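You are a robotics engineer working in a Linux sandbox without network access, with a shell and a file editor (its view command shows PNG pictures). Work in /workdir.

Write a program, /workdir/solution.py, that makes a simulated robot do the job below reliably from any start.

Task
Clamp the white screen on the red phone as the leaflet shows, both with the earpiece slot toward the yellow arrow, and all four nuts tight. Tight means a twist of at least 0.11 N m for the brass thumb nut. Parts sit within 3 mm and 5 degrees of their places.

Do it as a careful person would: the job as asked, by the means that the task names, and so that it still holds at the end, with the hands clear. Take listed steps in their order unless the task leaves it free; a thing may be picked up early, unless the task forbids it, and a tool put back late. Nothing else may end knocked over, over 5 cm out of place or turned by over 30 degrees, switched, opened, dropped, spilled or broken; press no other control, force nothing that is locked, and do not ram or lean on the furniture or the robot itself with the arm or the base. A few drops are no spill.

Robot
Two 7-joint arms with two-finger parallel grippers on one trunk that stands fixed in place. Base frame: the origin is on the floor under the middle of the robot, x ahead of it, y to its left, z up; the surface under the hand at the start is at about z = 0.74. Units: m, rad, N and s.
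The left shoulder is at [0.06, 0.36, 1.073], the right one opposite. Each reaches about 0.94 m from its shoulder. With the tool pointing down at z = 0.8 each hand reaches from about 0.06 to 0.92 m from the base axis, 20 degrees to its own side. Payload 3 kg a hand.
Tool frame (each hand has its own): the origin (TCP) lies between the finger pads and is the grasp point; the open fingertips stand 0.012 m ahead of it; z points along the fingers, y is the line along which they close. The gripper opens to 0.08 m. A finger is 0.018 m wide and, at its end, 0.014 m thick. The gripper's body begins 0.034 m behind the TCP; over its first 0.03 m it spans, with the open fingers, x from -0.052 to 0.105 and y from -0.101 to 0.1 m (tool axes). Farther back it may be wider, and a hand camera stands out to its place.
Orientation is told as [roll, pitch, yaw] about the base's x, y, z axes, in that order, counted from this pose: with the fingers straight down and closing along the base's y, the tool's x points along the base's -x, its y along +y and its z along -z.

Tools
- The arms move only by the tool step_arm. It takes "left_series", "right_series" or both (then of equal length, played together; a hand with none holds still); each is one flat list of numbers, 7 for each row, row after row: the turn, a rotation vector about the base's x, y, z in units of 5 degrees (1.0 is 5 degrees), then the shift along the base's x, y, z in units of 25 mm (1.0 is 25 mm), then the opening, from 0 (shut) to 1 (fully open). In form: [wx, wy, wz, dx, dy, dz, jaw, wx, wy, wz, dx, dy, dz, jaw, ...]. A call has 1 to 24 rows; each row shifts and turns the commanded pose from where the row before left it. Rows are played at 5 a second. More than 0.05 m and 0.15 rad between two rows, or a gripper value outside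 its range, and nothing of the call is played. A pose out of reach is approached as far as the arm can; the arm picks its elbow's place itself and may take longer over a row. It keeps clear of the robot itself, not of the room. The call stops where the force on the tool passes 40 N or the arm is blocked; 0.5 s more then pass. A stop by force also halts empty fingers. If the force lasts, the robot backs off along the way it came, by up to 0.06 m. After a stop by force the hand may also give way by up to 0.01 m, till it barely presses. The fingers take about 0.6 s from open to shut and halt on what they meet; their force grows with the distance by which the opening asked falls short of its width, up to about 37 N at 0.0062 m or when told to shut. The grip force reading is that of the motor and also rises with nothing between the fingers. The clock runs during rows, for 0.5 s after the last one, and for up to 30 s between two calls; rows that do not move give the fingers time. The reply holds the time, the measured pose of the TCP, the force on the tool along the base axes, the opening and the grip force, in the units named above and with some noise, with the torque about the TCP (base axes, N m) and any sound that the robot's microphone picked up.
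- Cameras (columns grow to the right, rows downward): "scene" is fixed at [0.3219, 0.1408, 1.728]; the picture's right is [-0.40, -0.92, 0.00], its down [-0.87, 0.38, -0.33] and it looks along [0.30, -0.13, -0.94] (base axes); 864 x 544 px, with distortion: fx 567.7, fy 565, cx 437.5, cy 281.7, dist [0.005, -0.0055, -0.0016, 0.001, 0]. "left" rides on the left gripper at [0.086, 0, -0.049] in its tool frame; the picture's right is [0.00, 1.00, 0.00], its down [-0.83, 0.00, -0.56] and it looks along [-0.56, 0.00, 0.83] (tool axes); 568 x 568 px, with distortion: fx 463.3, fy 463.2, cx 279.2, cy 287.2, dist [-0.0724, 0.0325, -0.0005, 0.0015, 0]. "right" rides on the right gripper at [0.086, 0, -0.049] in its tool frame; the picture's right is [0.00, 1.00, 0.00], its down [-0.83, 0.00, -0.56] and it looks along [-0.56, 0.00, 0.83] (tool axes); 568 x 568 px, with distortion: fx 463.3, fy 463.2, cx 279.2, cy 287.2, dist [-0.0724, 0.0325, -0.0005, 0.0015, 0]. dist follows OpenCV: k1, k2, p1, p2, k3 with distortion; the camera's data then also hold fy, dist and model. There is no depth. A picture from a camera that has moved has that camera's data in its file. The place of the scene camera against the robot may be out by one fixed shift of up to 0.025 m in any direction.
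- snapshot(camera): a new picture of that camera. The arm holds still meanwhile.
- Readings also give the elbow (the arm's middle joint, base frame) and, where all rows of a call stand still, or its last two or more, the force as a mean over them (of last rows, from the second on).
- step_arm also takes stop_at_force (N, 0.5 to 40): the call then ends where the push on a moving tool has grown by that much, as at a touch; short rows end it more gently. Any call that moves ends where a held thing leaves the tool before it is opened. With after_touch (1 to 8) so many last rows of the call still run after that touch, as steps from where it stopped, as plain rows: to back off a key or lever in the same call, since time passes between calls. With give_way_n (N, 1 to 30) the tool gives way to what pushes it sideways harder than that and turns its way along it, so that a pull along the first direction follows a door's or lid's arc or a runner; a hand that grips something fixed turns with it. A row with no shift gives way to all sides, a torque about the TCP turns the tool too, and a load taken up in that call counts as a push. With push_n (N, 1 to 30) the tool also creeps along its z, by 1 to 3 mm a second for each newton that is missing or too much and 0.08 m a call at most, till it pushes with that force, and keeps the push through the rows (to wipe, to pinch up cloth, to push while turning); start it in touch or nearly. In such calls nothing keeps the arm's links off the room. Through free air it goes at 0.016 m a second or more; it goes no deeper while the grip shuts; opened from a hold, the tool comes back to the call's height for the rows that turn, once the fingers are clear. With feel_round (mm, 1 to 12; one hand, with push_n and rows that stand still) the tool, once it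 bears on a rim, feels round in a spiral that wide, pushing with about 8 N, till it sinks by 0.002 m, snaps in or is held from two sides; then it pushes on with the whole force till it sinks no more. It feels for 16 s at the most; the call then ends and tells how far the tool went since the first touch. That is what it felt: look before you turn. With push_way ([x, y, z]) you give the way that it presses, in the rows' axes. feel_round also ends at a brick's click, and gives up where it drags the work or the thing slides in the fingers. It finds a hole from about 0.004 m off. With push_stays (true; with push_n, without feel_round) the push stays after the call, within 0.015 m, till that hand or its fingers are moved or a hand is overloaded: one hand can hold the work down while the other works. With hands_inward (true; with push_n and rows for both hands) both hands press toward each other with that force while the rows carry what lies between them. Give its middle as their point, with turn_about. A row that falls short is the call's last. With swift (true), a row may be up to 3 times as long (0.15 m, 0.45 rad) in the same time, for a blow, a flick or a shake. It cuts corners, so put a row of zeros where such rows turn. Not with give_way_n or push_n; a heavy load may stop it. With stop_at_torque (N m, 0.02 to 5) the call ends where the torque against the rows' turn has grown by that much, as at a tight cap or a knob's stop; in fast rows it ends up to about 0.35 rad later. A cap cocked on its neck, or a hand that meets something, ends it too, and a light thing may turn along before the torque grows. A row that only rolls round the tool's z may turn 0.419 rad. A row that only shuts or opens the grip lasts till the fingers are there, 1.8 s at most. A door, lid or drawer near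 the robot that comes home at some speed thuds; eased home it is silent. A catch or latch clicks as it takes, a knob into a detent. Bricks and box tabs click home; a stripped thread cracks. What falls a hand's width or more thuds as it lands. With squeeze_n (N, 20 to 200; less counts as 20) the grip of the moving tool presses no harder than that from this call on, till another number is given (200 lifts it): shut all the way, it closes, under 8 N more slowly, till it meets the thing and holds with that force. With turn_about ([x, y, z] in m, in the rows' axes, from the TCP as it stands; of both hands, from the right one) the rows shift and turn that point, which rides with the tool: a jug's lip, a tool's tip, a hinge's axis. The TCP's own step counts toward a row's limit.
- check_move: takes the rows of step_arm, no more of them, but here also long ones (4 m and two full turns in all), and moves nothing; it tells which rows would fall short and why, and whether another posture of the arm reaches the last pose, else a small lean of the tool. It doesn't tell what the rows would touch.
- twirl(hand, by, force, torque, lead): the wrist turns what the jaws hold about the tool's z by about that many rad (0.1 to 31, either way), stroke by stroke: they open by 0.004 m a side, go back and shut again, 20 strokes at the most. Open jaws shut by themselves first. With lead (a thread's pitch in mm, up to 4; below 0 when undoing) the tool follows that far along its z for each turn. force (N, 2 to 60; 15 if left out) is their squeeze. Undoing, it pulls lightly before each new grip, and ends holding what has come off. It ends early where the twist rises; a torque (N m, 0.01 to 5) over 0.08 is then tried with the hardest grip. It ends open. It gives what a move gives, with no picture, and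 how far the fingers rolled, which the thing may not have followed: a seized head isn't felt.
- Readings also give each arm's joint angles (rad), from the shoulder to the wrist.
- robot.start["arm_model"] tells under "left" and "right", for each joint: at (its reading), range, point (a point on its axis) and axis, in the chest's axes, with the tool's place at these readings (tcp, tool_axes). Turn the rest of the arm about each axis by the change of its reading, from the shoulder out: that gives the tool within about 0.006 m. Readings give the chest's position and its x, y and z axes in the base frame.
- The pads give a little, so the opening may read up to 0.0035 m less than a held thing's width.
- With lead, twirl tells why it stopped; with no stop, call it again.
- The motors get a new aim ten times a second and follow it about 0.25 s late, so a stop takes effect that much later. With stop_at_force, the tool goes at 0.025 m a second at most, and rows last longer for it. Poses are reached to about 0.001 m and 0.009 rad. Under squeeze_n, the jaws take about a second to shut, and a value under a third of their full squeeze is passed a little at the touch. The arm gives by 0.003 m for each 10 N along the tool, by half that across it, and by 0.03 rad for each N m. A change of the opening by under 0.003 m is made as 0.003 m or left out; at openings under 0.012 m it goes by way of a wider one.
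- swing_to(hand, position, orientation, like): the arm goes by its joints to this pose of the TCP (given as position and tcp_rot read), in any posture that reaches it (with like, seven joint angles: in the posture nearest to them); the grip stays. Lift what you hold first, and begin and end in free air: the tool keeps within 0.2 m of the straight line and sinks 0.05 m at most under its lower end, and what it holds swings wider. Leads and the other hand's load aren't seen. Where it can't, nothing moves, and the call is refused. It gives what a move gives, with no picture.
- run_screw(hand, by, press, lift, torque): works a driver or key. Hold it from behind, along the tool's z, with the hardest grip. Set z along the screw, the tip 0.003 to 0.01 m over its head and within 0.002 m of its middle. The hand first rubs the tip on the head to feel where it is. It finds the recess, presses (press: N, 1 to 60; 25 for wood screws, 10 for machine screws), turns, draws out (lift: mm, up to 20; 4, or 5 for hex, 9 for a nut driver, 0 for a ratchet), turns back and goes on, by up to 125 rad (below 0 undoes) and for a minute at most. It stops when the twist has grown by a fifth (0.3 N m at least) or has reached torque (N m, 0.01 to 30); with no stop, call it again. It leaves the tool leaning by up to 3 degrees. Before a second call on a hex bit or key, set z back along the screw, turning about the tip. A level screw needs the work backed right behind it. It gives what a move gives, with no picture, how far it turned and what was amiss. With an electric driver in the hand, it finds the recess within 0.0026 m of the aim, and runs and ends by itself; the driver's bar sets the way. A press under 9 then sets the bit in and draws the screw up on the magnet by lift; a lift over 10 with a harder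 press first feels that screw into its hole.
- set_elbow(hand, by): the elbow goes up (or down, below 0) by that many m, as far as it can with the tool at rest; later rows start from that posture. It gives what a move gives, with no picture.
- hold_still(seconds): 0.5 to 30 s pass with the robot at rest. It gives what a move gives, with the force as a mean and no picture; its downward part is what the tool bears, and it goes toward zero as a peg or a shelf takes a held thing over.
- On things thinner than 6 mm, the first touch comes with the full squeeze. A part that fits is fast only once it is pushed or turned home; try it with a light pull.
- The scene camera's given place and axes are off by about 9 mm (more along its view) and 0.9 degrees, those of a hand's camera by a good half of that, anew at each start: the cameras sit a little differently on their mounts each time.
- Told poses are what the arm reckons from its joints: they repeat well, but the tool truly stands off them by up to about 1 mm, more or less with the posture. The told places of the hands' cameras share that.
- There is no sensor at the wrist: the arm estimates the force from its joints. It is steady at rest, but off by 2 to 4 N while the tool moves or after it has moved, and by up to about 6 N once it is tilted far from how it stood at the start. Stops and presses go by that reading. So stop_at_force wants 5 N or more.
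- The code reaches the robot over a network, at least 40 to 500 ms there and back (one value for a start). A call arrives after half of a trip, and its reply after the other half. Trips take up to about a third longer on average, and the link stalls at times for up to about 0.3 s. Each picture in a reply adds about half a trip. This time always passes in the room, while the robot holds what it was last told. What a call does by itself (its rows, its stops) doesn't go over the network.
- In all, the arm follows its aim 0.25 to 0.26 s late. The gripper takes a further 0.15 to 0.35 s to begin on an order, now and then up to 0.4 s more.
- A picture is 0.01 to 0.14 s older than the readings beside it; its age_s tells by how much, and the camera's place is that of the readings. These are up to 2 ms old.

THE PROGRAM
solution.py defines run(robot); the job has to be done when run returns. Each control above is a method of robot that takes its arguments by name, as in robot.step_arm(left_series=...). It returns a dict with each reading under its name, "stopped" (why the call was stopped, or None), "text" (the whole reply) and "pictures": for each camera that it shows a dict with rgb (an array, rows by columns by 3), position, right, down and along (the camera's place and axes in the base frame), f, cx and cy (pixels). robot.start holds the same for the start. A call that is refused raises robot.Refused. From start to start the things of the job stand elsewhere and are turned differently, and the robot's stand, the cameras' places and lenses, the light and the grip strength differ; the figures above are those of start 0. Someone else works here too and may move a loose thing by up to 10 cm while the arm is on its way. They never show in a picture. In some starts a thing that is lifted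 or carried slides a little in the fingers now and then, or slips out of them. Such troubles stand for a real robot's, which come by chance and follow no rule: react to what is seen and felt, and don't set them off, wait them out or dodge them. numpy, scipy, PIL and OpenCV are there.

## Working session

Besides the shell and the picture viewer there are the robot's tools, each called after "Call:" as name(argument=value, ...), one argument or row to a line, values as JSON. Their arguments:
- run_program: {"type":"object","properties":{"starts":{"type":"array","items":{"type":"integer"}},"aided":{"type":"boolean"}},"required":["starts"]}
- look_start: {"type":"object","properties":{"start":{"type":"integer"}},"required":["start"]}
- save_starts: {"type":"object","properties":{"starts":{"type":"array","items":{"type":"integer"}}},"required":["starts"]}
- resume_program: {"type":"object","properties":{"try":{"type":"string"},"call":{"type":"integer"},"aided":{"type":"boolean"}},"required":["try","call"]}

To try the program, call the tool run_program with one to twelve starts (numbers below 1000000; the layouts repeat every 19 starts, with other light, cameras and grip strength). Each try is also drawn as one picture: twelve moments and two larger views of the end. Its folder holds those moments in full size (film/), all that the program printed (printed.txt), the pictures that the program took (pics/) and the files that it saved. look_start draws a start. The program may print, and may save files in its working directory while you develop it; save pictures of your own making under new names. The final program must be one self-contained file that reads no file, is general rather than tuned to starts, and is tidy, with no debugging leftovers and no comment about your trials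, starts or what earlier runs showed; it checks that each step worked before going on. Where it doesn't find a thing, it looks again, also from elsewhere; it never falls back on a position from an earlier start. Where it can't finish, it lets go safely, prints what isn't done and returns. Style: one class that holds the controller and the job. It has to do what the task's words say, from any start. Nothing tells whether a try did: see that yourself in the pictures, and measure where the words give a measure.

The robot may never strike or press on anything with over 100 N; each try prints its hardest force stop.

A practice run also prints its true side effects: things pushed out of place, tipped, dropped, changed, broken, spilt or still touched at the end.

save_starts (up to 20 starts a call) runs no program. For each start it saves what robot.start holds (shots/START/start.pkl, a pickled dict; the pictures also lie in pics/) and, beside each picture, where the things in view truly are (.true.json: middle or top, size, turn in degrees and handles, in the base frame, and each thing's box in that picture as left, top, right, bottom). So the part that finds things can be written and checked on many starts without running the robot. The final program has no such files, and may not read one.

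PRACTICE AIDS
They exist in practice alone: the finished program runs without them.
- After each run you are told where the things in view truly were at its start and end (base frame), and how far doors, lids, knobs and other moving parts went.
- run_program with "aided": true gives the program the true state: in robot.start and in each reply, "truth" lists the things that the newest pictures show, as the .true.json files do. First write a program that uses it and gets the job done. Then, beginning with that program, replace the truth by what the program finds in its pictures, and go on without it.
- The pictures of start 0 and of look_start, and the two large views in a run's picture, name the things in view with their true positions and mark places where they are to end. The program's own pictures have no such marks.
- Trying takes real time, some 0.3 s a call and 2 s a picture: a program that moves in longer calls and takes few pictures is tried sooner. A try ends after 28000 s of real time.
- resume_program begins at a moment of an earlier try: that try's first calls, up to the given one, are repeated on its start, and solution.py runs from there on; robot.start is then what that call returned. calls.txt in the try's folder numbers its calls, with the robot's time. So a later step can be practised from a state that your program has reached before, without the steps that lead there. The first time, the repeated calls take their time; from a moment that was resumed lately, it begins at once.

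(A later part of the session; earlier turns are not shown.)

Call:
run_program(
  starts=[1,2,3,5,8,11,12,13,14,16,18,7],
  aided=true,
)

```text
start 1: the program ran to its end; ended at 1456 s after 690 calls; force stops 0; side effects: none; picture: runs/015_start1/film.png
truly, at the start (base frame, m): green rubber pad middle [0.759, 0.355, 0.756], turned -90.0 degrees; red phone body middle [0.659, -0.055, 0.758], turned -90.0 degrees; white phone screen middle [0.659, 0.355, 0.756], turned -90.0 degrees; orange rubber pad middle [0.759, -0.055, 0.756], turned -90.0 degrees; aluminium pressure plate middle [0.859, 0.355, 0.758], turned -90.0 degrees; black clamp bar middle [0.873, -0.077, 0.75], turned 175.0 degrees; black clamp bar middle [0.818, -0.178, 0.75], turned 177.0 degrees; brass thumb nut middle [0.615, 0.105, 0.753], turned 0.0 degrees; brass thumb nut middle [0.863, 0.107, 0.753], turned 28.0 degrees; brass thumb nut middle [0.683, 0.232, 0.753], turned 41.0 degrees; brass thumb nut middle [0.58, -0.004, 0.751], turned 95.0 degrees; red lead middle [0.452, -0.612, 0.742]; blue lead middle [0.453, -0.496, 0.742]; red slim plug middle [0.557, -0.586, 0.744], turned -90.0 degrees; blue wide plug middle [0.558, -0.522, 0.744], turned -90.0 degrees; red wide plug middle [0.558, -0.638, 0.744], turned -90.0 degrees
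truly, at the end (base frame, m): green rubber pad middle [0.763, 0.149, 0.762], turned -92.0 degrees; red phone body middle [0.763, 0.149, 0.769], turned -92.0 degrees; orange rubber pad middle [0.764, 0.15, 0.777], turned -92.0 degrees; aluminium pressure plate middle [0.763, 0.149, 0.784], turned -92.0 degrees; black clamp bar middle [0.762, 0.113, 0.792], turned 88.0 degrees; black clamp bar middle [0.764, 0.184, 0.792], turned 88.0 degrees; brass thumb nut middle [0.835, 0.021, 0.753], turned -39.0 degrees; brass thumb nut middle [0.804, 0.112, 0.81], turned -30.0 degrees; brass thumb nut middle [0.732, 0.107, 0.804], turned 43.0 degrees; brass thumb nut middle [0.723, 0.187, 0.81], turned 155.0 degrees; red lead middle [0.452, -0.612, 0.742]; blue lead middle [0.453, -0.496, 0.742]; red slim plug middle [0.557, -0.586, 0.744], turned -90.0 degrees; red wide plug middle [0.558, -0.638, 0.744], turned -90.0 degrees; blue wide plug middle [0.558, -0.522, 0.744], turned -90.0 degrees; white wide plug middle [0.558, -0.702, 0.744], turned -90.0 degrees
the green pad slipped out
the phone slipped out
the screen slipped out
the orange pad slipped out
the plate slipped out
the plate slipped out
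the bar slipped out
the bar slipped out
the nut slipped out
the nut slipped out
the nut slipped out
the nut slipped out
the nut slipped out
the nut slipped out
the nut is no longer where it was
GAVE UP the hands can't get at the nut
end t 1456.2 cpu 325

start 2: the program crashed; ended at 1165 s after 562 calls; force stops 0; side effects: none; picture: runs/015_start2/film.png
truly, at the start (base frame, m): green rubber pad middle [0.659, 0.255, 0.756], turned -90.0 degrees; red phone body middle [0.559, -0.155, 0.758], turned -90.0 degrees; white phone screen middle [0.559, 0.255, 0.756], turned -90.0 degrees; orange rubber pad middle [0.659, -0.155, 0.756], turned -90.0 degrees; aluminium pressure plate middle [0.759, 0.255, 0.758], turned -90.0 degrees; black clamp bar middle [0.684, -0.274, 0.75], turned -90.0 degrees; black clamp bar middle [0.489, -0.224, 0.748], turned 12.0 degrees; brass thumb nut middle [0.773, 0.093, 0.753], turned 6.0 degrees; brass thumb nut middle [0.486, 0.042, 0.75], turned 80.0 degrees; brass thumb nut middle [0.556, 0.087, 0.753], turned -108.0 degrees; brass thumb nut middle [0.79, -0.236, 0.754], turned -140.0 degrees; blue screen clamp middle [0.669, 0.05, 0.777], turned -90.0 degrees; grey work board middle [0.759, 0.05, 0.747], turned -90.0 degrees; leaflet middle [0.918, 0.05, 0.879], turned -90.0 degrees; black barrel plug middle [0.458, -0.454, 0.745], turned -90.0 degrees
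truly, at the end (base frame, m): green rubber pad middle [0.669, 0.051, 0.762], turned -90.0 degrees; red phone body middle [0.669, 0.051, 0.769], turned -90.0 degrees; orange rubber pad middle [0.669, 0.051, 0.777], turned -90.0 degrees; aluminium pressure plate middle [0.669, 0.05, 0.784], turned -90.0 degrees; black clamp bar middle [0.67, 0.086, 0.792], turned 90.0 degrees; black clamp bar middle [0.669, 0.015, 0.792], turned -90.0 degrees; brass thumb nut middle [0.624, 0.044, 0.767], turned -34.0 degrees; brass thumb nut middle [0.598, 0.089, 0.753], turned 120.0 degrees; brass thumb nut middle [0.627, 0.086, 0.81], turned 106.0 degrees; brass thumb nut middle [0.711, 0.014, 0.81], turned -1.0 degrees; blue screen clamp middle [0.669, 0.05, 0.777], turned -90.0 degrees; grey work board middle [0.759, 0.05, 0.747], turned -90.0 degrees; blue wide plug middle [0.458, -0.622, 0.744], turned -90.0 degrees; blue slim plug middle [0.457, -0.57, 0.744], turned -90.0 degrees; blue lead middle [0.353, -0.596, 0.742]; leaflet middle [0.918, 0.05, 0.879], turned -90.0 degrees
the green pad slipped out
the green pad slipped out
the phone slipped out
the phone slipped out
the screen slipped out
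the screen slipped out
the orange pad slipped out
the plate slipped out
the plate slipped out
the bar slipped out
the bar slipped out
the nut slipped out
the nut slipped out
the nut slipped out
GAVE UP the hands can't get at the nut
end t 1164.9 cpu 332
Traceback (most recent call last):
  File "solution.py", line 1656, in _install
    try: _install0(j, kind, seat)
         ~~~~~~~~~^^^^^^^^^^^^^^^
  File "solution.py", line 1568, in g
    try: r = f(j, *a, **k)
             ~^^^^^^^^^^^^
  File "solution.py", line 1469, in install
    self.make_room(part)
    ~~~~~~~~~~~~~~^^^^^^
  File "solution.py", line 1568, in g
    try: r = f(j, *a, **k)
             ~^^^^^^^^^^^^
  File "solution.py", line 1455, in make_room
    raise LookupError(f"the hands can't get at the {part.kind}")
LookupError: the hands can't get at the nut

During handling of the above exception, another exception occurred:

Traceback (most recent call last):
  File "solution.py", line 1672, in run
    try: j.run()
         ~~~~~^^
  File "solution.py", line 1526, in run
    steps[0][1]()
    ~~~~~~~~~~~^^
  File "solution.py", line 1661, in _install
    if p.pose is None or getattr(p, 'drops', 0): j.parts.remove(p); break
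                                                 ~~~~~~~~~~~~~~^^^
ValueError: The truth value of an array with more than one element is ambiguous. Use a.any() or a.all()

start 3: the program ran to its end; ended at 1023 s after 491 calls; force stops 1, the hardest at 40 N; side effects: none; picture: runs/015_start3/film.png
truly, at the start (base frame, m): green rubber pad middle [0.659, 0.305, 0.756], turned -90.0 degrees; red phone body middle [0.559, -0.105, 0.758], turned -90.0 degrees; white phone screen middle [0.559, 0.305, 0.756], turned -90.0 degrees; orange rubber pad middle [0.659, -0.105, 0.756], turned -90.0 degrees; aluminium pressure plate middle [0.759, 0.305, 0.758], turned -90.0 degrees; black clamp bar middle [0.761, -0.075, 0.75], turned -90.0 degrees; black clamp bar middle [0.731, -0.167, 0.75], turned -23.0 degrees; brass thumb nut middle [0.753, 0.105, 0.753], turned 96.0 degrees; brass thumb nut middle [0.571, 0.159, 0.753], turned -37.0 degrees; brass thumb nut middle [0.754, 0.054, 0.753], turned -70.0 degrees; brass thumb nut middle [0.492, -0.117, 0.75], turned 151.0 degrees; blue screen clamp middle [0.669, 0.1, 0.777], turned -90.0 degrees; grey work board middle [0.759, 0.1, 0.747], turned -90.0 degrees
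truly, at the end (base frame, m): green rubber pad middle [0.669, 0.1, 0.762], turned -90.0 degrees; red phone body middle [0.559, -0.105, 0.758], turned -90.0 degrees; white phone screen middle [0.667, 0.101, 0.767], turned -90.0 degrees; orange rubber pad middle [0.659, -0.105, 0.756], turned -90.0 degrees; aluminium pressure plate middle [0.759, 0.305, 0.758], turned -90.0 degrees; black clamp bar middle [0.761, -0.075, 0.75], turned -90.0 degrees; black clamp bar middle [0.731, -0.167, 0.75], turned -23.0 degrees; brass thumb nut middle [0.558, 0.074, 0.753], turned -144.0 degrees; brass thumb nut middle [0.538, 0.15, 0.753], turned -73.0 degrees; brass thumb nut middle [0.559, -0.002, 0.753], turned -165.0 degrees; brass thumb nut middle [0.492, -0.117, 0.75], turned 151.0 degrees; blue wide plug middle [0.458, -0.572, 0.744], turned -90.0 degrees; red slim plug middle [0.457, -0.636, 0.744], turned -90.0 degrees; blue slim plug middle [0.457, -0.52, 0.744], turned -90.0 degrees; blue lead middle [0.352, -0.546, 0.742]; red wide plug middle [0.458, -0.688, 0.744], turned -90.0 degrees
the nut slipped out
the green pad slipped out
the green pad has slid too far in the fingers
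the green pad slipped out
the green pad slipped out
the phone is no longer where it was
the phone is no longer where it was
the phone has slid too far in the fingers
the phone slipped out
stopped, since the phone could not be fitted; not done: fitting the phone, fitting the screen, fitting the orange pad, fitting the plate, fitting the bar no. 1, fitting the bar no. 2, fitting the nut no. 1, fitting the nut no. 2, fitting the nut no. 3, fitting the nut no. 4, tightening the nuts
end t 1022.4 cpu 140

start 5: the program ran to its end; ended at 887 s after 430 calls; force stops 0; side effects: none; picture: runs/015_start5/film.png
truly, at the start (base frame, m): green rubber pad middle [0.709, 0.205, 0.756], turned -90.0 degrees; red phone body middle [0.609, -0.205, 0.758], turned -90.0 degrees; white phone screen middle [0.609, 0.205, 0.756], turned -90.0 degrees; orange rubber pad middle [0.709, -0.205, 0.756], turned -90.0 degrees; aluminium pressure plate middle [0.809, 0.205, 0.758], turned -90.0 degrees; black clamp bar middle [0.898, -0.282, 0.75], turned -169.0 degrees; black clamp bar middle [0.78, -0.31, 0.75], turned -98.0 degrees; brass thumb nut middle [0.632, 0.084, 0.753], turned 110.0 degrees; brass thumb nut middle [0.604, 0.028, 0.753], turned 90.0 degrees; brass thumb nut middle [0.528, 0.001, 0.747], turned 81.0 degrees; brass thumb nut middle [0.823, -0.248, 0.753], turned 95.0 degrees; blue screen clamp middle [0.719, 0.0, 0.777], turned -90.0 degrees; black barrel plug middle [0.508, -0.504, 0.745], turned -90.0 degrees
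truly, at the end (base frame, m): green rubber pad middle [0.72, 0.0, 0.762], turned -90.0 degrees; red phone body middle [0.72, 0.0, 0.769], turned -90.0 degrees; orange rubber pad middle [0.719, 0.0, 0.777], turned -90.0 degrees; aluminium pressure plate middle [0.72, 0.0, 0.784], turned -91.0 degrees; black clamp bar middle [0.719, -0.036, 0.792], turned 90.0 degrees; black clamp bar middle [0.719, 0.036, 0.792], turned -90.0 degrees; brass thumb nut middle [0.632, 0.084, 0.753], turned 110.0 degrees; brass thumb nut middle [0.604, 0.028, 0.753], turned 90.0 degrees; brass thumb nut middle [0.528, 0.001, 0.747], turned 81.0 degrees; brass thumb nut middle [0.823, -0.248, 0.753], turned 95.0 degrees; blue lead middle [0.402, -0.646, 0.742]; black lead middle [0.402, -0.53, 0.742]; blue slim plug middle [0.507, -0.62, 0.744], turned -90.0 degrees; black barrel plug middle [0.508, -0.556, 0.745], turned -90.0 degrees; blue wide plug middle [0.508, -0.672, 0.744], turned -90.0 degrees; black barrel plug middle [0.508, -0.504, 0.745], turned -90.0 degrees
the screen slipped out
the screen slipped out
the orange pad slipped out
the plate slipped out
the plate does not go into its seat
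the plate is no longer where it was
the fingers did not close on the bar
the bar slipped out
stopped, since the hands can't get at the bar; not done: fitting the bar no. 2, fitting the nut no. 1, fitting the nut no. 2, fitting the nut no. 3, fitting the nut no. 4, tightening the nuts
end t 886.8 cpu 173

start 8: the program ran to its end; ended at 1290 s after 622 calls; force stops 0; side effects: none; picture: runs/015_start8/film.png
truly, at the start (base frame, m): green rubber pad middle [0.659, 0.155, 0.756], turned -90.0 degrees; red phone body middle [0.559, -0.255, 0.758], turned -90.0 degrees; white phone screen middle [0.559, 0.155, 0.756], turned -90.0 degrees; orange rubber pad middle [0.659, -0.255, 0.756], turned -90.0 degrees; aluminium pressure plate middle [0.759, 0.155, 0.758], turned -90.0 degrees; black clamp bar middle [0.77, -0.14, 0.75], turned 24.0 degrees; black clamp bar middle [0.787, -0.309, 0.75], turned 117.0 degrees; brass thumb nut middle [0.68, 0.253, 0.753], turned 72.0 degrees; brass thumb nut middle [0.768, 0.006, 0.753], turned -113.0 degrees; brass thumb nut middle [0.468, -0.066, 0.747], turned -115.0 degrees; brass thumb nut middle [0.765, -0.244, 0.753], turned -160.0 degrees; blue screen clamp middle [0.669, -0.05, 0.777], turned -90.0 degrees; grey work board middle [0.759, -0.05, 0.747], turned -90.0 degrees
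truly, at the end (base frame, m): green rubber pad middle [0.669, -0.051, 0.762], turned -90.0 degrees; red phone body middle [0.668, -0.05, 0.769], turned -90.0 degrees; white phone screen middle [0.668, -0.052, 0.774], turned -90.0 degrees; orange rubber pad middle [0.669, -0.05, 0.778], turned -90.0 degrees; aluminium pressure plate middle [0.669, -0.051, 0.784], turned -90.0 degrees; black clamp bar middle [0.669, -0.086, 0.793], turned -91.0 degrees; black clamp bar middle [0.669, -0.014, 0.792], turned 90.0 degrees; brass thumb nut middle [0.71, -0.086, 0.81], turned -31.0 degrees; brass thumb nut middle [0.782, 0.007, 0.757], turned -126.0 degrees; brass thumb nut middle [0.626, -0.014, 0.81], turned -59.0 degrees; brass thumb nut middle [0.626, -0.086, 0.81], turned -103.0 degrees; black barrel plug middle [0.458, -0.606, 0.745], turned -90.0 degrees; black barrel plug middle [0.458, -0.554, 0.745], turned -90.0 degrees; black lead middle [0.352, -0.58, 0.742]; blue slim plug middle [0.457, -0.67, 0.744], turned -90.0 degrees; blue lead middle [0.352, -0.696, 0.742]
the phone slipped out
the screen slipped out
the orange pad slipped out
the plate slipped out
the plate slipped out
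the bar slipped out
the fingers did not close on the bar
the bar slipped out
the fingers did not close on the bar
the fingers did not close on the bar
the bar slipped out
the nut slipped out
the nut slipped out
the nut slipped out
the nut slipped out
the nut slipped out
GAVE UP the hands can't get at the nut
end t 1290.3 cpu 255

start 11: the program ran to its end; ended at 714 s after 342 calls; force stops 0; side effects: none; picture: runs/015_start11/film.png
truly, at the start (base frame, m): green rubber pad middle [0.659, 0.205, 0.756], turned -90.0 degrees; red phone body middle [0.559, -0.205, 0.758], turned -90.0 degrees; white phone screen middle [0.559, 0.205, 0.756], turned -90.0 degrees; orange rubber pad middle [0.659, -0.205, 0.756], turned -90.0 degrees; aluminium pressure plate middle [0.759, 0.205, 0.758], turned -90.0 degrees; black clamp bar middle [0.722, -0.309, 0.75], turned 86.0 degrees; black clamp bar middle [0.748, -0.219, 0.75], turned 37.0 degrees; brass thumb nut middle [0.519, -0.041, 0.753], turned -36.0 degrees; brass thumb nut middle [0.575, 0.085, 0.753], turned -113.0 degrees; brass thumb nut middle [0.77, -0.038, 0.753], turned 159.0 degrees; brass thumb nut middle [0.493, -0.26, 0.751], turned -108.0 degrees; blue screen clamp middle [0.669, 0.0, 0.777], turned -90.0 degrees; grey work board middle [0.759, 0.0, 0.747], turned -90.0 degrees; leaflet middle [0.918, 0.0, 0.879], turned -90.0 degrees
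truly, at the end (base frame, m): green rubber pad middle [0.669, 0.0, 0.762], turned -90.0 degrees; red phone body middle [0.67, 0.001, 0.769], turned -90.0 degrees; orange rubber pad middle [0.669, 0.0, 0.778], turned -90.0 degrees; aluminium pressure plate middle [0.669, 0.0, 0.784], turned -90.0 degrees; black clamp bar middle [0.668, 0.037, 0.792], turned 90.0 degrees; black clamp bar middle [0.667, 0.016, 0.792], turned -93.0 degrees; brass thumb nut middle [0.519, -0.041, 0.753], turned -36.0 degrees; brass thumb nut middle [0.575, 0.085, 0.753], turned -113.0 degrees; brass thumb nut middle [0.759, -0.15, 0.753], turned 173.0 degrees; brass thumb nut middle [0.493, -0.26, 0.751], turned -108.0 degrees; blue slim plug middle [0.457, -0.62, 0.744], turned -90.0 degrees; black barrel plug middle [0.458, -0.556, 0.745], turned -90.0 degrees; blue wide plug middle [0.458, -0.672, 0.744], turned -90.0 degrees; blue lead middle [0.352, -0.646, 0.742]; black barrel plug middle [0.458, -0.504, 0.745], turned -90.0 degrees; black lead middle [0.352, -0.53, 0.742]
the green pad slipped out
the phone slipped out
the screen slipped out
the orange pad slipped out
the orange pad slipped out
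the plate slipped out
the bar slipped out
the bar slipped out
stopped, since the hands can't get at the bar; not done: fitting the bar no. 2, fitting the nut no. 1, fitting the nut no. 2, fitting the nut no. 3, fitting the nut no. 4, tightening the nuts
end t 713.8 cpu 228

start 12: the program ran to its end; ended at 933 s after 452 calls; force stops 0; side effects: none; picture: runs/015_start12/film.png
truly, at the start (base frame, m): green rubber pad middle [0.659, 0.155, 0.756], turned -90.0 degrees; red phone body middle [0.559, -0.255, 0.758], turned -90.0 degrees; white phone screen middle [0.559, 0.155, 0.756], turned -90.0 degrees; orange rubber pad middle [0.659, -0.255, 0.756], turned -90.0 degrees; aluminium pressure plate middle [0.759, 0.155, 0.758], turned -90.0 degrees; black clamp bar middle [0.761, -0.225, 0.75], turned -90.0 degrees; black clamp bar middle [0.777, -0.331, 0.75], turned -113.0 degrees; brass thumb nut middle [0.569, 0.064, 0.753], turned 5.0 degrees; brass thumb nut middle [0.758, -0.001, 0.753], turned 156.0 degrees; brass thumb nut middle [0.576, -0.025, 0.753], turned -111.0 degrees; brass thumb nut middle [0.579, -0.36, 0.753], turned -129.0 degrees; blue screen clamp middle [0.669, -0.05, 0.777], turned -90.0 degrees
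truly, at the end (base frame, m): green rubber pad middle [0.669, -0.051, 0.762], turned -91.0 degrees; red phone body middle [0.669, -0.051, 0.769], turned -91.0 degrees; orange rubber pad middle [0.67, -0.051, 0.778], turned -91.0 degrees; aluminium pressure plate middle [0.67, -0.052, 0.784], turned -91.0 degrees; black clamp bar middle [0.671, -0.014, 0.793], turned -91.0 degrees; black clamp bar middle [0.67, -0.086, 0.793], turned -90.0 degrees; brass thumb nut middle [0.711, -0.087, 0.81], turned 159.0 degrees; brass thumb nut middle [0.627, -0.086, 0.81], turned -11.0 degrees; brass thumb nut middle [0.712, -0.015, 0.81], turned 45.0 degrees; brass thumb nut middle [0.628, -0.014, 0.81], turned 14.0 degrees; black barrel plug middle [0.458, -0.606, 0.745], turned -90.0 degrees; black barrel plug middle [0.458, -0.554, 0.745], turned -90.0 degrees; black lead middle [0.352, -0.58, 0.742]; blue slim plug middle [0.457, -0.67, 0.744], turned -90.0 degrees; blue lead middle [0.352, -0.696, 0.742]; blue wide plug middle [0.458, -0.722, 0.744], turned -90.0 degrees
the green pad slipped out
the phone slipped out
the screen slipped out
the orange pad slipped out
the plate slipped out
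the plate slipped out
the bar slipped out
the nut slipped out
the nut slipped out
end t 932.5 cpu 174

start 13: the program crashed; ended at 1311 s after 632 calls; force stops 0; side effects: none; picture: runs/015_start13/film.png
truly, at the start (base frame, m): green rubber pad middle [0.659, 0.255, 0.756], turned -90.0 degrees; red phone body middle [0.559, -0.155, 0.758], turned -90.0 degrees; white phone screen middle [0.559, 0.255, 0.756], turned -90.0 degrees; orange rubber pad middle [0.659, -0.155, 0.756], turned -90.0 degrees; aluminium pressure plate middle [0.759, 0.255, 0.758], turned -90.0 degrees; black clamp bar middle [0.723, -0.116, 0.75], turned -177.0 degrees; black clamp bar middle [0.489, -0.234, 0.748], turned 178.0 degrees; brass thumb nut middle [0.768, 0.158, 0.753], turned -66.0 degrees; brass thumb nut middle [0.451, 0.148, 0.747], turned 26.0 degrees; brass thumb nut middle [0.569, 0.039, 0.753], turned 11.0 degrees; brass thumb nut middle [0.769, -0.236, 0.753], turned 47.0 degrees; blue screen clamp middle [0.669, 0.05, 0.777], turned -90.0 degrees; black lead middle [0.352, -0.48, 0.742]; grey work board middle [0.759, 0.05, 0.747], turned -90.0 degrees; blue slim plug middle [0.457, -0.57, 0.744], turned -90.0 degrees
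truly, at the end (base frame, m): green rubber pad middle [0.674, 0.052, 0.762], turned -88.0 degrees; red phone body middle [0.674, 0.051, 0.769], turned -87.0 degrees; white phone screen middle [0.674, 0.051, 0.773], turned -87.0 degrees; orange rubber pad middle [0.673, 0.052, 0.777], turned -87.0 degrees; aluminium pressure plate middle [0.674, 0.052, 0.784], turned -87.0 degrees; black clamp bar middle [0.671, 0.088, 0.792], turned 93.0 degrees; black clamp bar middle [0.674, 0.017, 0.792], turned 93.0 degrees; brass thumb nut middle [0.717, 0.018, 0.81], turned -74.0 degrees; brass thumb nut middle [0.559, -0.001, 0.753], turned 15.0 degrees; brass thumb nut middle [0.63, 0.086, 0.81], turned -179.0 degrees; blue screen clamp middle [0.673, 0.052, 0.777], turned -87.0 degrees; grey work board middle [0.759, 0.05, 0.747], turned -90.0 degrees; blue wide plug middle [0.458, -0.622, 0.744], turned -90.0 degrees; blue slim plug middle [0.457, -0.57, 0.744], turned -90.0 degrees; blue lead middle [0.352, -0.596, 0.742]; red slim plug middle [0.457, -0.686, 0.744], turned -90.0 degrees
the orange pad slipped out
the plate slipped out
the fingers did not close on the plate
the bar slipped out
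the bar slipped out
the bar slipped out
the nut slipped out
the nut slipped out
the nut slipped out
the nut slipped out
the nut slipped out
the nut slipped out
the nut slipped out
GAVE UP the hands can't get at the nut
end t 1310.5 cpu 430
Traceback (most recent call last):
  File "solution.py", line 1656, in _install
    try: _install0(j, kind, seat)
         ~~~~~~~~~^^^^^^^^^^^^^^^
  File "solution.py", line 1568, in g
    try: r = f(j, *a, **k)
             ~^^^^^^^^^^^^
  File "solution.py", line 1469, in install
    self.make_room(part)
    ~~~~~~~~~~~~~~^^^^^^
  File "solution.py", line 1568, in g
    try: r = f(j, *a, **k)
             ~^^^^^^^^^^^^
  File "solution.py", line 1455, in make_room
    raise LookupError(f"the hands can't get at the {part.kind}")
LookupError: the hands can't get at the nut

During handling of the above exception, another exception occurred:

Traceback (most recent call last):
  File "solution.py", line 1672, in run
    try: j.run()
         ~~~~~^^
  File "solution.py", line 1526, in run
    steps[0][1]()
    ~~~~~~~~~~~^^
  File "solution.py", line 1661, in _install
    if p.pose is None or getattr(p, 'drops', 0): j.parts.remove(p); break
                                                 ~~~~~~~~~~~~~~^^^
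ValueError: The truth value of an array with more than one element is ambiguous. Use a.any() or a.all()

start 14: the program ran to its end; ended at 894 s after 459 calls; force stops 0; side effects: none; picture: runs/015_start14/film.png
truly, at the start (base frame, m): green rubber pad middle [0.659, 0.255, 0.756], turned -90.0 degrees; red phone body middle [0.559, -0.155, 0.758], turned -90.0 degrees; white phone screen middle [0.559, 0.255, 0.756], turned -90.0 degrees; orange rubber pad middle [0.659, -0.155, 0.756], turned -90.0 degrees; aluminium pressure plate middle [0.759, 0.255, 0.758], turned -90.0 degrees; black clamp bar middle [0.773, -0.223, 0.75], turned -163.0 degrees; black clamp bar middle [0.488, -0.006, 0.744], turned -3.0 degrees; brass thumb nut middle [0.554, 0.134, 0.753], turned 90.0 degrees; brass thumb nut middle [0.562, 0.083, 0.753], turned 72.0 degrees; brass thumb nut middle [0.78, 0.005, 0.753], turned 116.0 degrees; brass thumb nut middle [0.543, -0.012, 0.753], turned -63.0 degrees; blue screen clamp middle [0.669, 0.05, 0.777], turned -90.0 degrees
truly, at the end (base frame, m): green rubber pad middle [0.668, 0.049, 0.762], turned -89.0 degrees; red phone body middle [0.668, 0.049, 0.769], turned -89.0 degrees; orange rubber pad middle [0.667, 0.049, 0.777], turned -89.0 degrees; aluminium pressure plate middle [0.668, 0.049, 0.784], turned -89.0 degrees; black clamp bar middle [0.669, 0.014, 0.792], turned 91.0 degrees; black clamp bar middle [0.666, 0.085, 0.792], turned 91.0 degrees; brass thumb nut middle [0.71, 0.014, 0.81], turned 135.0 degrees; brass thumb nut middle [0.626, 0.013, 0.81], turned -75.0 degrees; brass thumb nut middle [0.709, 0.086, 0.81], turned -59.0 degrees; brass thumb nut middle [0.625, 0.085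, 0.81], turned 152.0 degrees; blue wide plug middle [0.458, -0.622, 0.744], turned -90.0 degrees; blue slim plug middle [0.457, -0.57, 0.744], turned -90.0 degrees; blue lead middle [0.352, -0.596, 0.742]; red slim plug middle [0.457, -0.686, 0.744], turned -90.0 degrees; black barrel plug middle [0.458, -0.506, 0.745], turned -90.0 degrees; red lead middle [0.352, -0.712, 0.742]
the phone slipped out
the orange pad slipped out
the plate slipped out
the bar slipped out
the bar slipped out
the nut slipped out
the nut slipped out
the nut slipped out
the nut slipped out
end t 893.8 cpu 150

start 16: the program crashed; ended at 802 s after 445 calls; force stops 0; side effects: none; picture: runs/015_start16/film.png
truly, at the start (base frame, m): green rubber pad middle [0.659, 0.255, 0.756], turned -90.0 degrees; red phone body middle [0.559, -0.155, 0.758], turned -90.0 degrees; white phone screen middle [0.559, 0.255, 0.756], turned -90.0 degrees; orange rubber pad middle [0.659, -0.155, 0.756], turned -90.0 degrees; aluminium pressure plate middle [0.759, 0.255, 0.758], turned -90.0 degrees; black clamp bar middle [0.761, -0.125, 0.75], turned -90.0 degrees; black clamp bar middle [0.634, -0.266, 0.75], turned 94.0 degrees; brass thumb nut middle [0.554, 0.134, 0.753], turned 90.0 degrees; brass thumb nut middle [0.57, 0.073, 0.753], turned -2.0 degrees; brass thumb nut middle [0.511, 0.008, 0.753], turned -31.0 degrees; brass thumb nut middle [0.787, 0.088, 0.753], turned -28.0 degrees; blue screen clamp middle [0.669, 0.05, 0.777], turned -90.0 degrees; leaflet middle [0.918, 0.05, 0.879], turned -90.0 degrees; grey work board middle [0.759, 0.05, 0.747], turned -90.0 degrees
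truly, at the end (base frame, m): green rubber pad middle [0.669, 0.049, 0.762], turned -90.0 degrees; red phone body middle [0.669, 0.05, 0.769], turned -90.0 degrees; orange rubber pad middle [0.669, 0.051, 0.777], turned -90.0 degrees; aluminium pressure plate middle [0.669, 0.049, 0.784], turned -90.0 degrees; black clamp bar middle [0.668, 0.015, 0.792], turned -90.0 degrees; black clamp bar middle [0.668, 0.086, 0.792], turned 89.0 degrees; brass thumb nut middle [0.711, 0.057, 0.767], turned -26.0 degrees; brass thumb nut middle [0.627, 0.014, 0.81], turned -157.0 degrees; brass thumb nut middle [0.604, 0.057, 0.757], turned -91.0 degrees; brass thumb nut middle [0.579, 0.045, 0.757], turned -19.0 degrees; blue screen clamp middle [0.669, 0.05, 0.777], turned -90.0 degrees; grey work board middle [0.759, 0.05, 0.747], turned -90.0 degrees; leaflet middle [0.918, 0.05, 0.879], turned -90.0 degrees
the green pad slipped out
the orange pad slipped out
the plate slipped out
the bar slipped out
the nut slipped out
the nut slipped out
the nut slipped out
GAVE UP the hands can't get at the nut
GAVE UP the hands can't get at the nut
GAVE UP the hands can't get at the nut
end t 801.5 cpu 171
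Traceback (most recent call last):
  File "solution.py", line 1656, in _install
    try: _install0(j, kind, seat)
         ~~~~~~~~~^^^^^^^^^^^^^^^
  File "solution.py", line 1568, in g
    try: r = f(j, *a, **k)
             ~^^^^^^^^^^^^
  File "solution.py", line 1469, in install
    self.make_room(part)
    ~~~~~~~~~~~~~~^^^^^^
  File "solution.py", line 1568, in g
    try: r = f(j, *a, **k)
             ~^^^^^^^^^^^^
  File "solution.py", line 1455, in make_room
    raise LookupError(f"the hands can't get at the {part.kind}")
LookupError: the hands can't get at the nut

During handling of the above exception, another exception occurred:

Traceback (most recent call last):
  File "solution.py", line 1672, in run
    try: j.run()
         ~~~~~^^
  File "solution.py", line 1526, in run
    steps[0][1]()
    ~~~~~~~~~~~^^
  File "solution.py", line 1661, in _install
    if p.pose is None or getattr(p, 'drops', 0): j.parts.remove(p); break
                                                 ~~~~~~~~~~~~~~^^^
ValueError: The truth value of an array with more than one element is ambiguous. Use a.any() or a.all()

start 18: the program ran to its end; ended at 816 s after 320 calls; force stops 0; side effects: none; picture: runs/015_start18/film.png
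truly, at the start (base frame, m): green rubber pad middle [0.759, 0.305, 0.756], turned -90.0 degrees; red phone body middle [0.659, -0.105, 0.758], turned -90.0 degrees; white phone screen middle [0.659, 0.305, 0.756], turned -90.0 degrees; orange rubber pad middle [0.759, -0.105, 0.756], turned -90.0 degrees; aluminium pressure plate middle [0.859, 0.305, 0.758], turned -90.0 degrees; black clamp bar middle [0.867, -0.199, 0.75], turned -94.0 degrees; black clamp bar middle [0.862, -0.064, 0.75], turned 170.0 degrees; brass thumb nut middle [0.66, 0.139, 0.753], turned 39.0 degrees; brass thumb nut middle [0.605, 0.049, 0.753], turned -133.0 degrees; brass thumb nut middle [0.558, 0.101, 0.747], turned 62.0 degrees; brass thumb nut middle [0.602, -0.161, 0.753], turned 111.0 degrees; blue screen clamp middle [0.769, 0.1, 0.777], turned -90.0 degrees; black barrel plug middle [0.558, -0.404, 0.745], turned -90.0 degrees; black lead middle [0.452, -0.43, 0.742]
truly, at the end (base frame, m): green rubber pad middle [0.769, 0.1, 0.762], turned -90.0 degrees; red phone body middle [0.769, 0.1, 0.769], turned -90.0 degrees; orange rubber pad middle [0.769, 0.1, 0.778], turned -90.0 degrees; aluminium pressure plate middle [0.769, 0.101, 0.784], turned -90.0 degrees; black clamp bar middle [0.766, 0.135, 0.812], turned -89.0 degrees; black clamp bar middle [0.779, 0.017, 0.764], turned -93.0 degrees; brass thumb nut middle [0.66, 0.139, 0.753], turned 39.0 degrees; brass thumb nut middle [0.605, 0.049, 0.753], turned -133.0 degrees; brass thumb nut middle [0.558, 0.101, 0.747], turned 62.0 degrees; brass thumb nut middle [0.602, -0.161, 0.753], turned 111.0 degrees; blue lead middle [0.452, -0.546, 0.742]; red lead middle [0.452, -0.662, 0.742]; blue wide plug middle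 [0.558, -0.572, 0.744], turned -90.0 degrees; red slim plug middle [0.557, -0.636, 0.744], turned -90.0 degrees; blue slim plug middle [0.557, -0.52, 0.744], turned -90.0 degrees; red wide plug middle [0.558, -0.688, 0.744], turned -90.0 degrees
the green pad slipped out
the phone slipped out
the screen slipped out
the screen slipped out
the orange pad slipped out
the plate slipped out
the bar slipped out
the bar slipped out
stopped, since the hands can't get at the bar; not done: fitting the bar no. 1, fitting the bar no. 2, fitting the nut no. 1, fitting the nut no. 2, fitting the nut no. 3, fitting the nut no. 4, tightening the nuts
end t 816.2 cpu 267

start 7: the program ran to its end; ended at 974 s after 437 calls; force stops 0; side effects: none; picture: runs/015_start7/film.png
truly, at the start (base frame, m): green rubber pad middle [0.659, 0.205, 0.756], turned -90.0 degrees; red phone body middle [0.559, -0.205, 0.758], turned -90.0 degrees; white phone screen middle [0.559, 0.205, 0.756], turned -90.0 degrees; orange rubber pad middle [0.659, -0.205, 0.756], turned -90.0 degrees; aluminium pressure plate middle [0.759, 0.205, 0.758], turned -90.0 degrees; black clamp bar middle [0.761, -0.175, 0.75], turned -90.0 degrees; black clamp bar middle [0.814, -0.279, 0.75], turned -169.0 degrees; brass thumb nut middle [0.554, 0.084, 0.753], turned 90.0 degrees; brass thumb nut middle [0.781, 0.102, 0.753], turned 116.0 degrees; brass thumb nut middle [0.481, -0.049, 0.747], turned -166.0 degrees; brass thumb nut middle [0.7, -0.297, 0.753], turned -51.0 degrees; blue screen clamp middle [0.669, 0.0, 0.777], turned -90.0 degrees; grey work board middle [0.759, 0.0, 0.747], turned -90.0 degrees
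truly, at the end (base frame, m): green rubber pad middle [0.669, 0.0, 0.762], turned -90.0 degrees; red phone body middle [0.668, 0.0, 0.769], turned -90.0 degrees; orange rubber pad middle [0.669, 0.0, 0.777], turned -90.0 degrees; aluminium pressure plate middle [0.669, 0.0, 0.784], turned -90.0 degrees; black clamp bar middle [0.67, -0.132, 0.75], turned -93.0 degrees; black clamp bar middle [0.668, 0.036, 0.792], turned 90.0 degrees; brass thumb nut middle [0.554, 0.084, 0.753], turned 90.0 degrees; brass thumb nut middle [0.781, 0.102, 0.753], turned 116.0 degrees; brass thumb nut middle [0.481, -0.049, 0.747], turned -166.0 degrees; brass thumb nut middle [0.7, -0.297, 0.753], turned -51.0 degrees; blue slim plug middle [0.457, -0.62, 0.744], turned -90.0 degrees; black barrel plug middle [0.458, -0.556, 0.745], turned -90.0 degrees; blue wide plug middle [0.458, -0.672, 0.744], turned -90.0 degrees; blue lead middle [0.353, -0.646, 0.742]; black barrel plug middle [0.458, -0.504, 0.745], turned -90.0 degrees; black lead middle [0.352, -0.53, 0.742]
the green pad slipped out
the phone slipped out
the orange pad slipped out
the plate slipped out
the bar slipped out
the fingers did not close on the bar
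the bar slipped out
the fingers met something beside the bar
the fingers met something beside the bar
the fingers met something beside the bar
the fingers met something beside the bar
the fingers met something beside the bar
the fingers met something beside the bar
the fingers met something beside the bar
the fingers met something beside the bar
the fingers met something beside the bar
the fingers met something beside the bar
the fingers met something beside the bar
the fingers met something beside the bar
the fingers met something beside the bar
the fingers met something beside the bar
stopped, since the bar could not be fitted; not done: fitting the bar no. 2, fitting the nut no. 1, fitting the nut no. 2, fitting the nut no. 3, fitting the nut no. 4, tightening the nuts
end t 974.2 cpu 276
```

```bash
cd /workdir; ls; ls dev dev/src; wc -l dev/src/*; ls runs | tail -30
```

```text
dev
pics
runs
shots
solution.py
start0
dev:
__pycache__
a.png
b.png
build.py
cal0.npy
collect.py
ed.py
fit0.py
lib0.py
m0.png
m1.png
m2.png
m3.png
m4.png
mont.py
off.py
show.py
src
src_014
t1.py
t10.py
t11.py
t12.py
t13.py
t14.py
t15.py
t2.py
t3.py
t4.py
t5.py
t6.py
t7.py
t8.py
t9.py
trace.py
truth.py

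dev/src:
a2_shapes.py
a_head.py
b_motion.py
c_view.py
d_fit.py
e_spot.py
f_measure.py
g_plan.py
h_job.py
   70 dev/src/a2_shapes.py
  188 dev/src/a_head.py
  243 dev/src/b_motion.py
   38 dev/src/c_view.py
   84 dev/src/d_fit.py
   74 dev/src/e_spot.py
  227 dev/src/f_measure.py
  218 dev/src/g_plan.py
  402 dev/src/h_job.py
 1544 total
009_start2
009_start4
010_start1
010_start13
010_start2
010_start4
011_start1
011_start13
011_start2
011_start4
012_start0
013_start0
014_start1
014_start13
014_start18
014_start2
014_start4
014_start8
015_start1
015_start11
015_start12
015_start13
015_start14
015_start16
015_start18
015_start2
015_start3
015_start5
015_start7
015_start8
```

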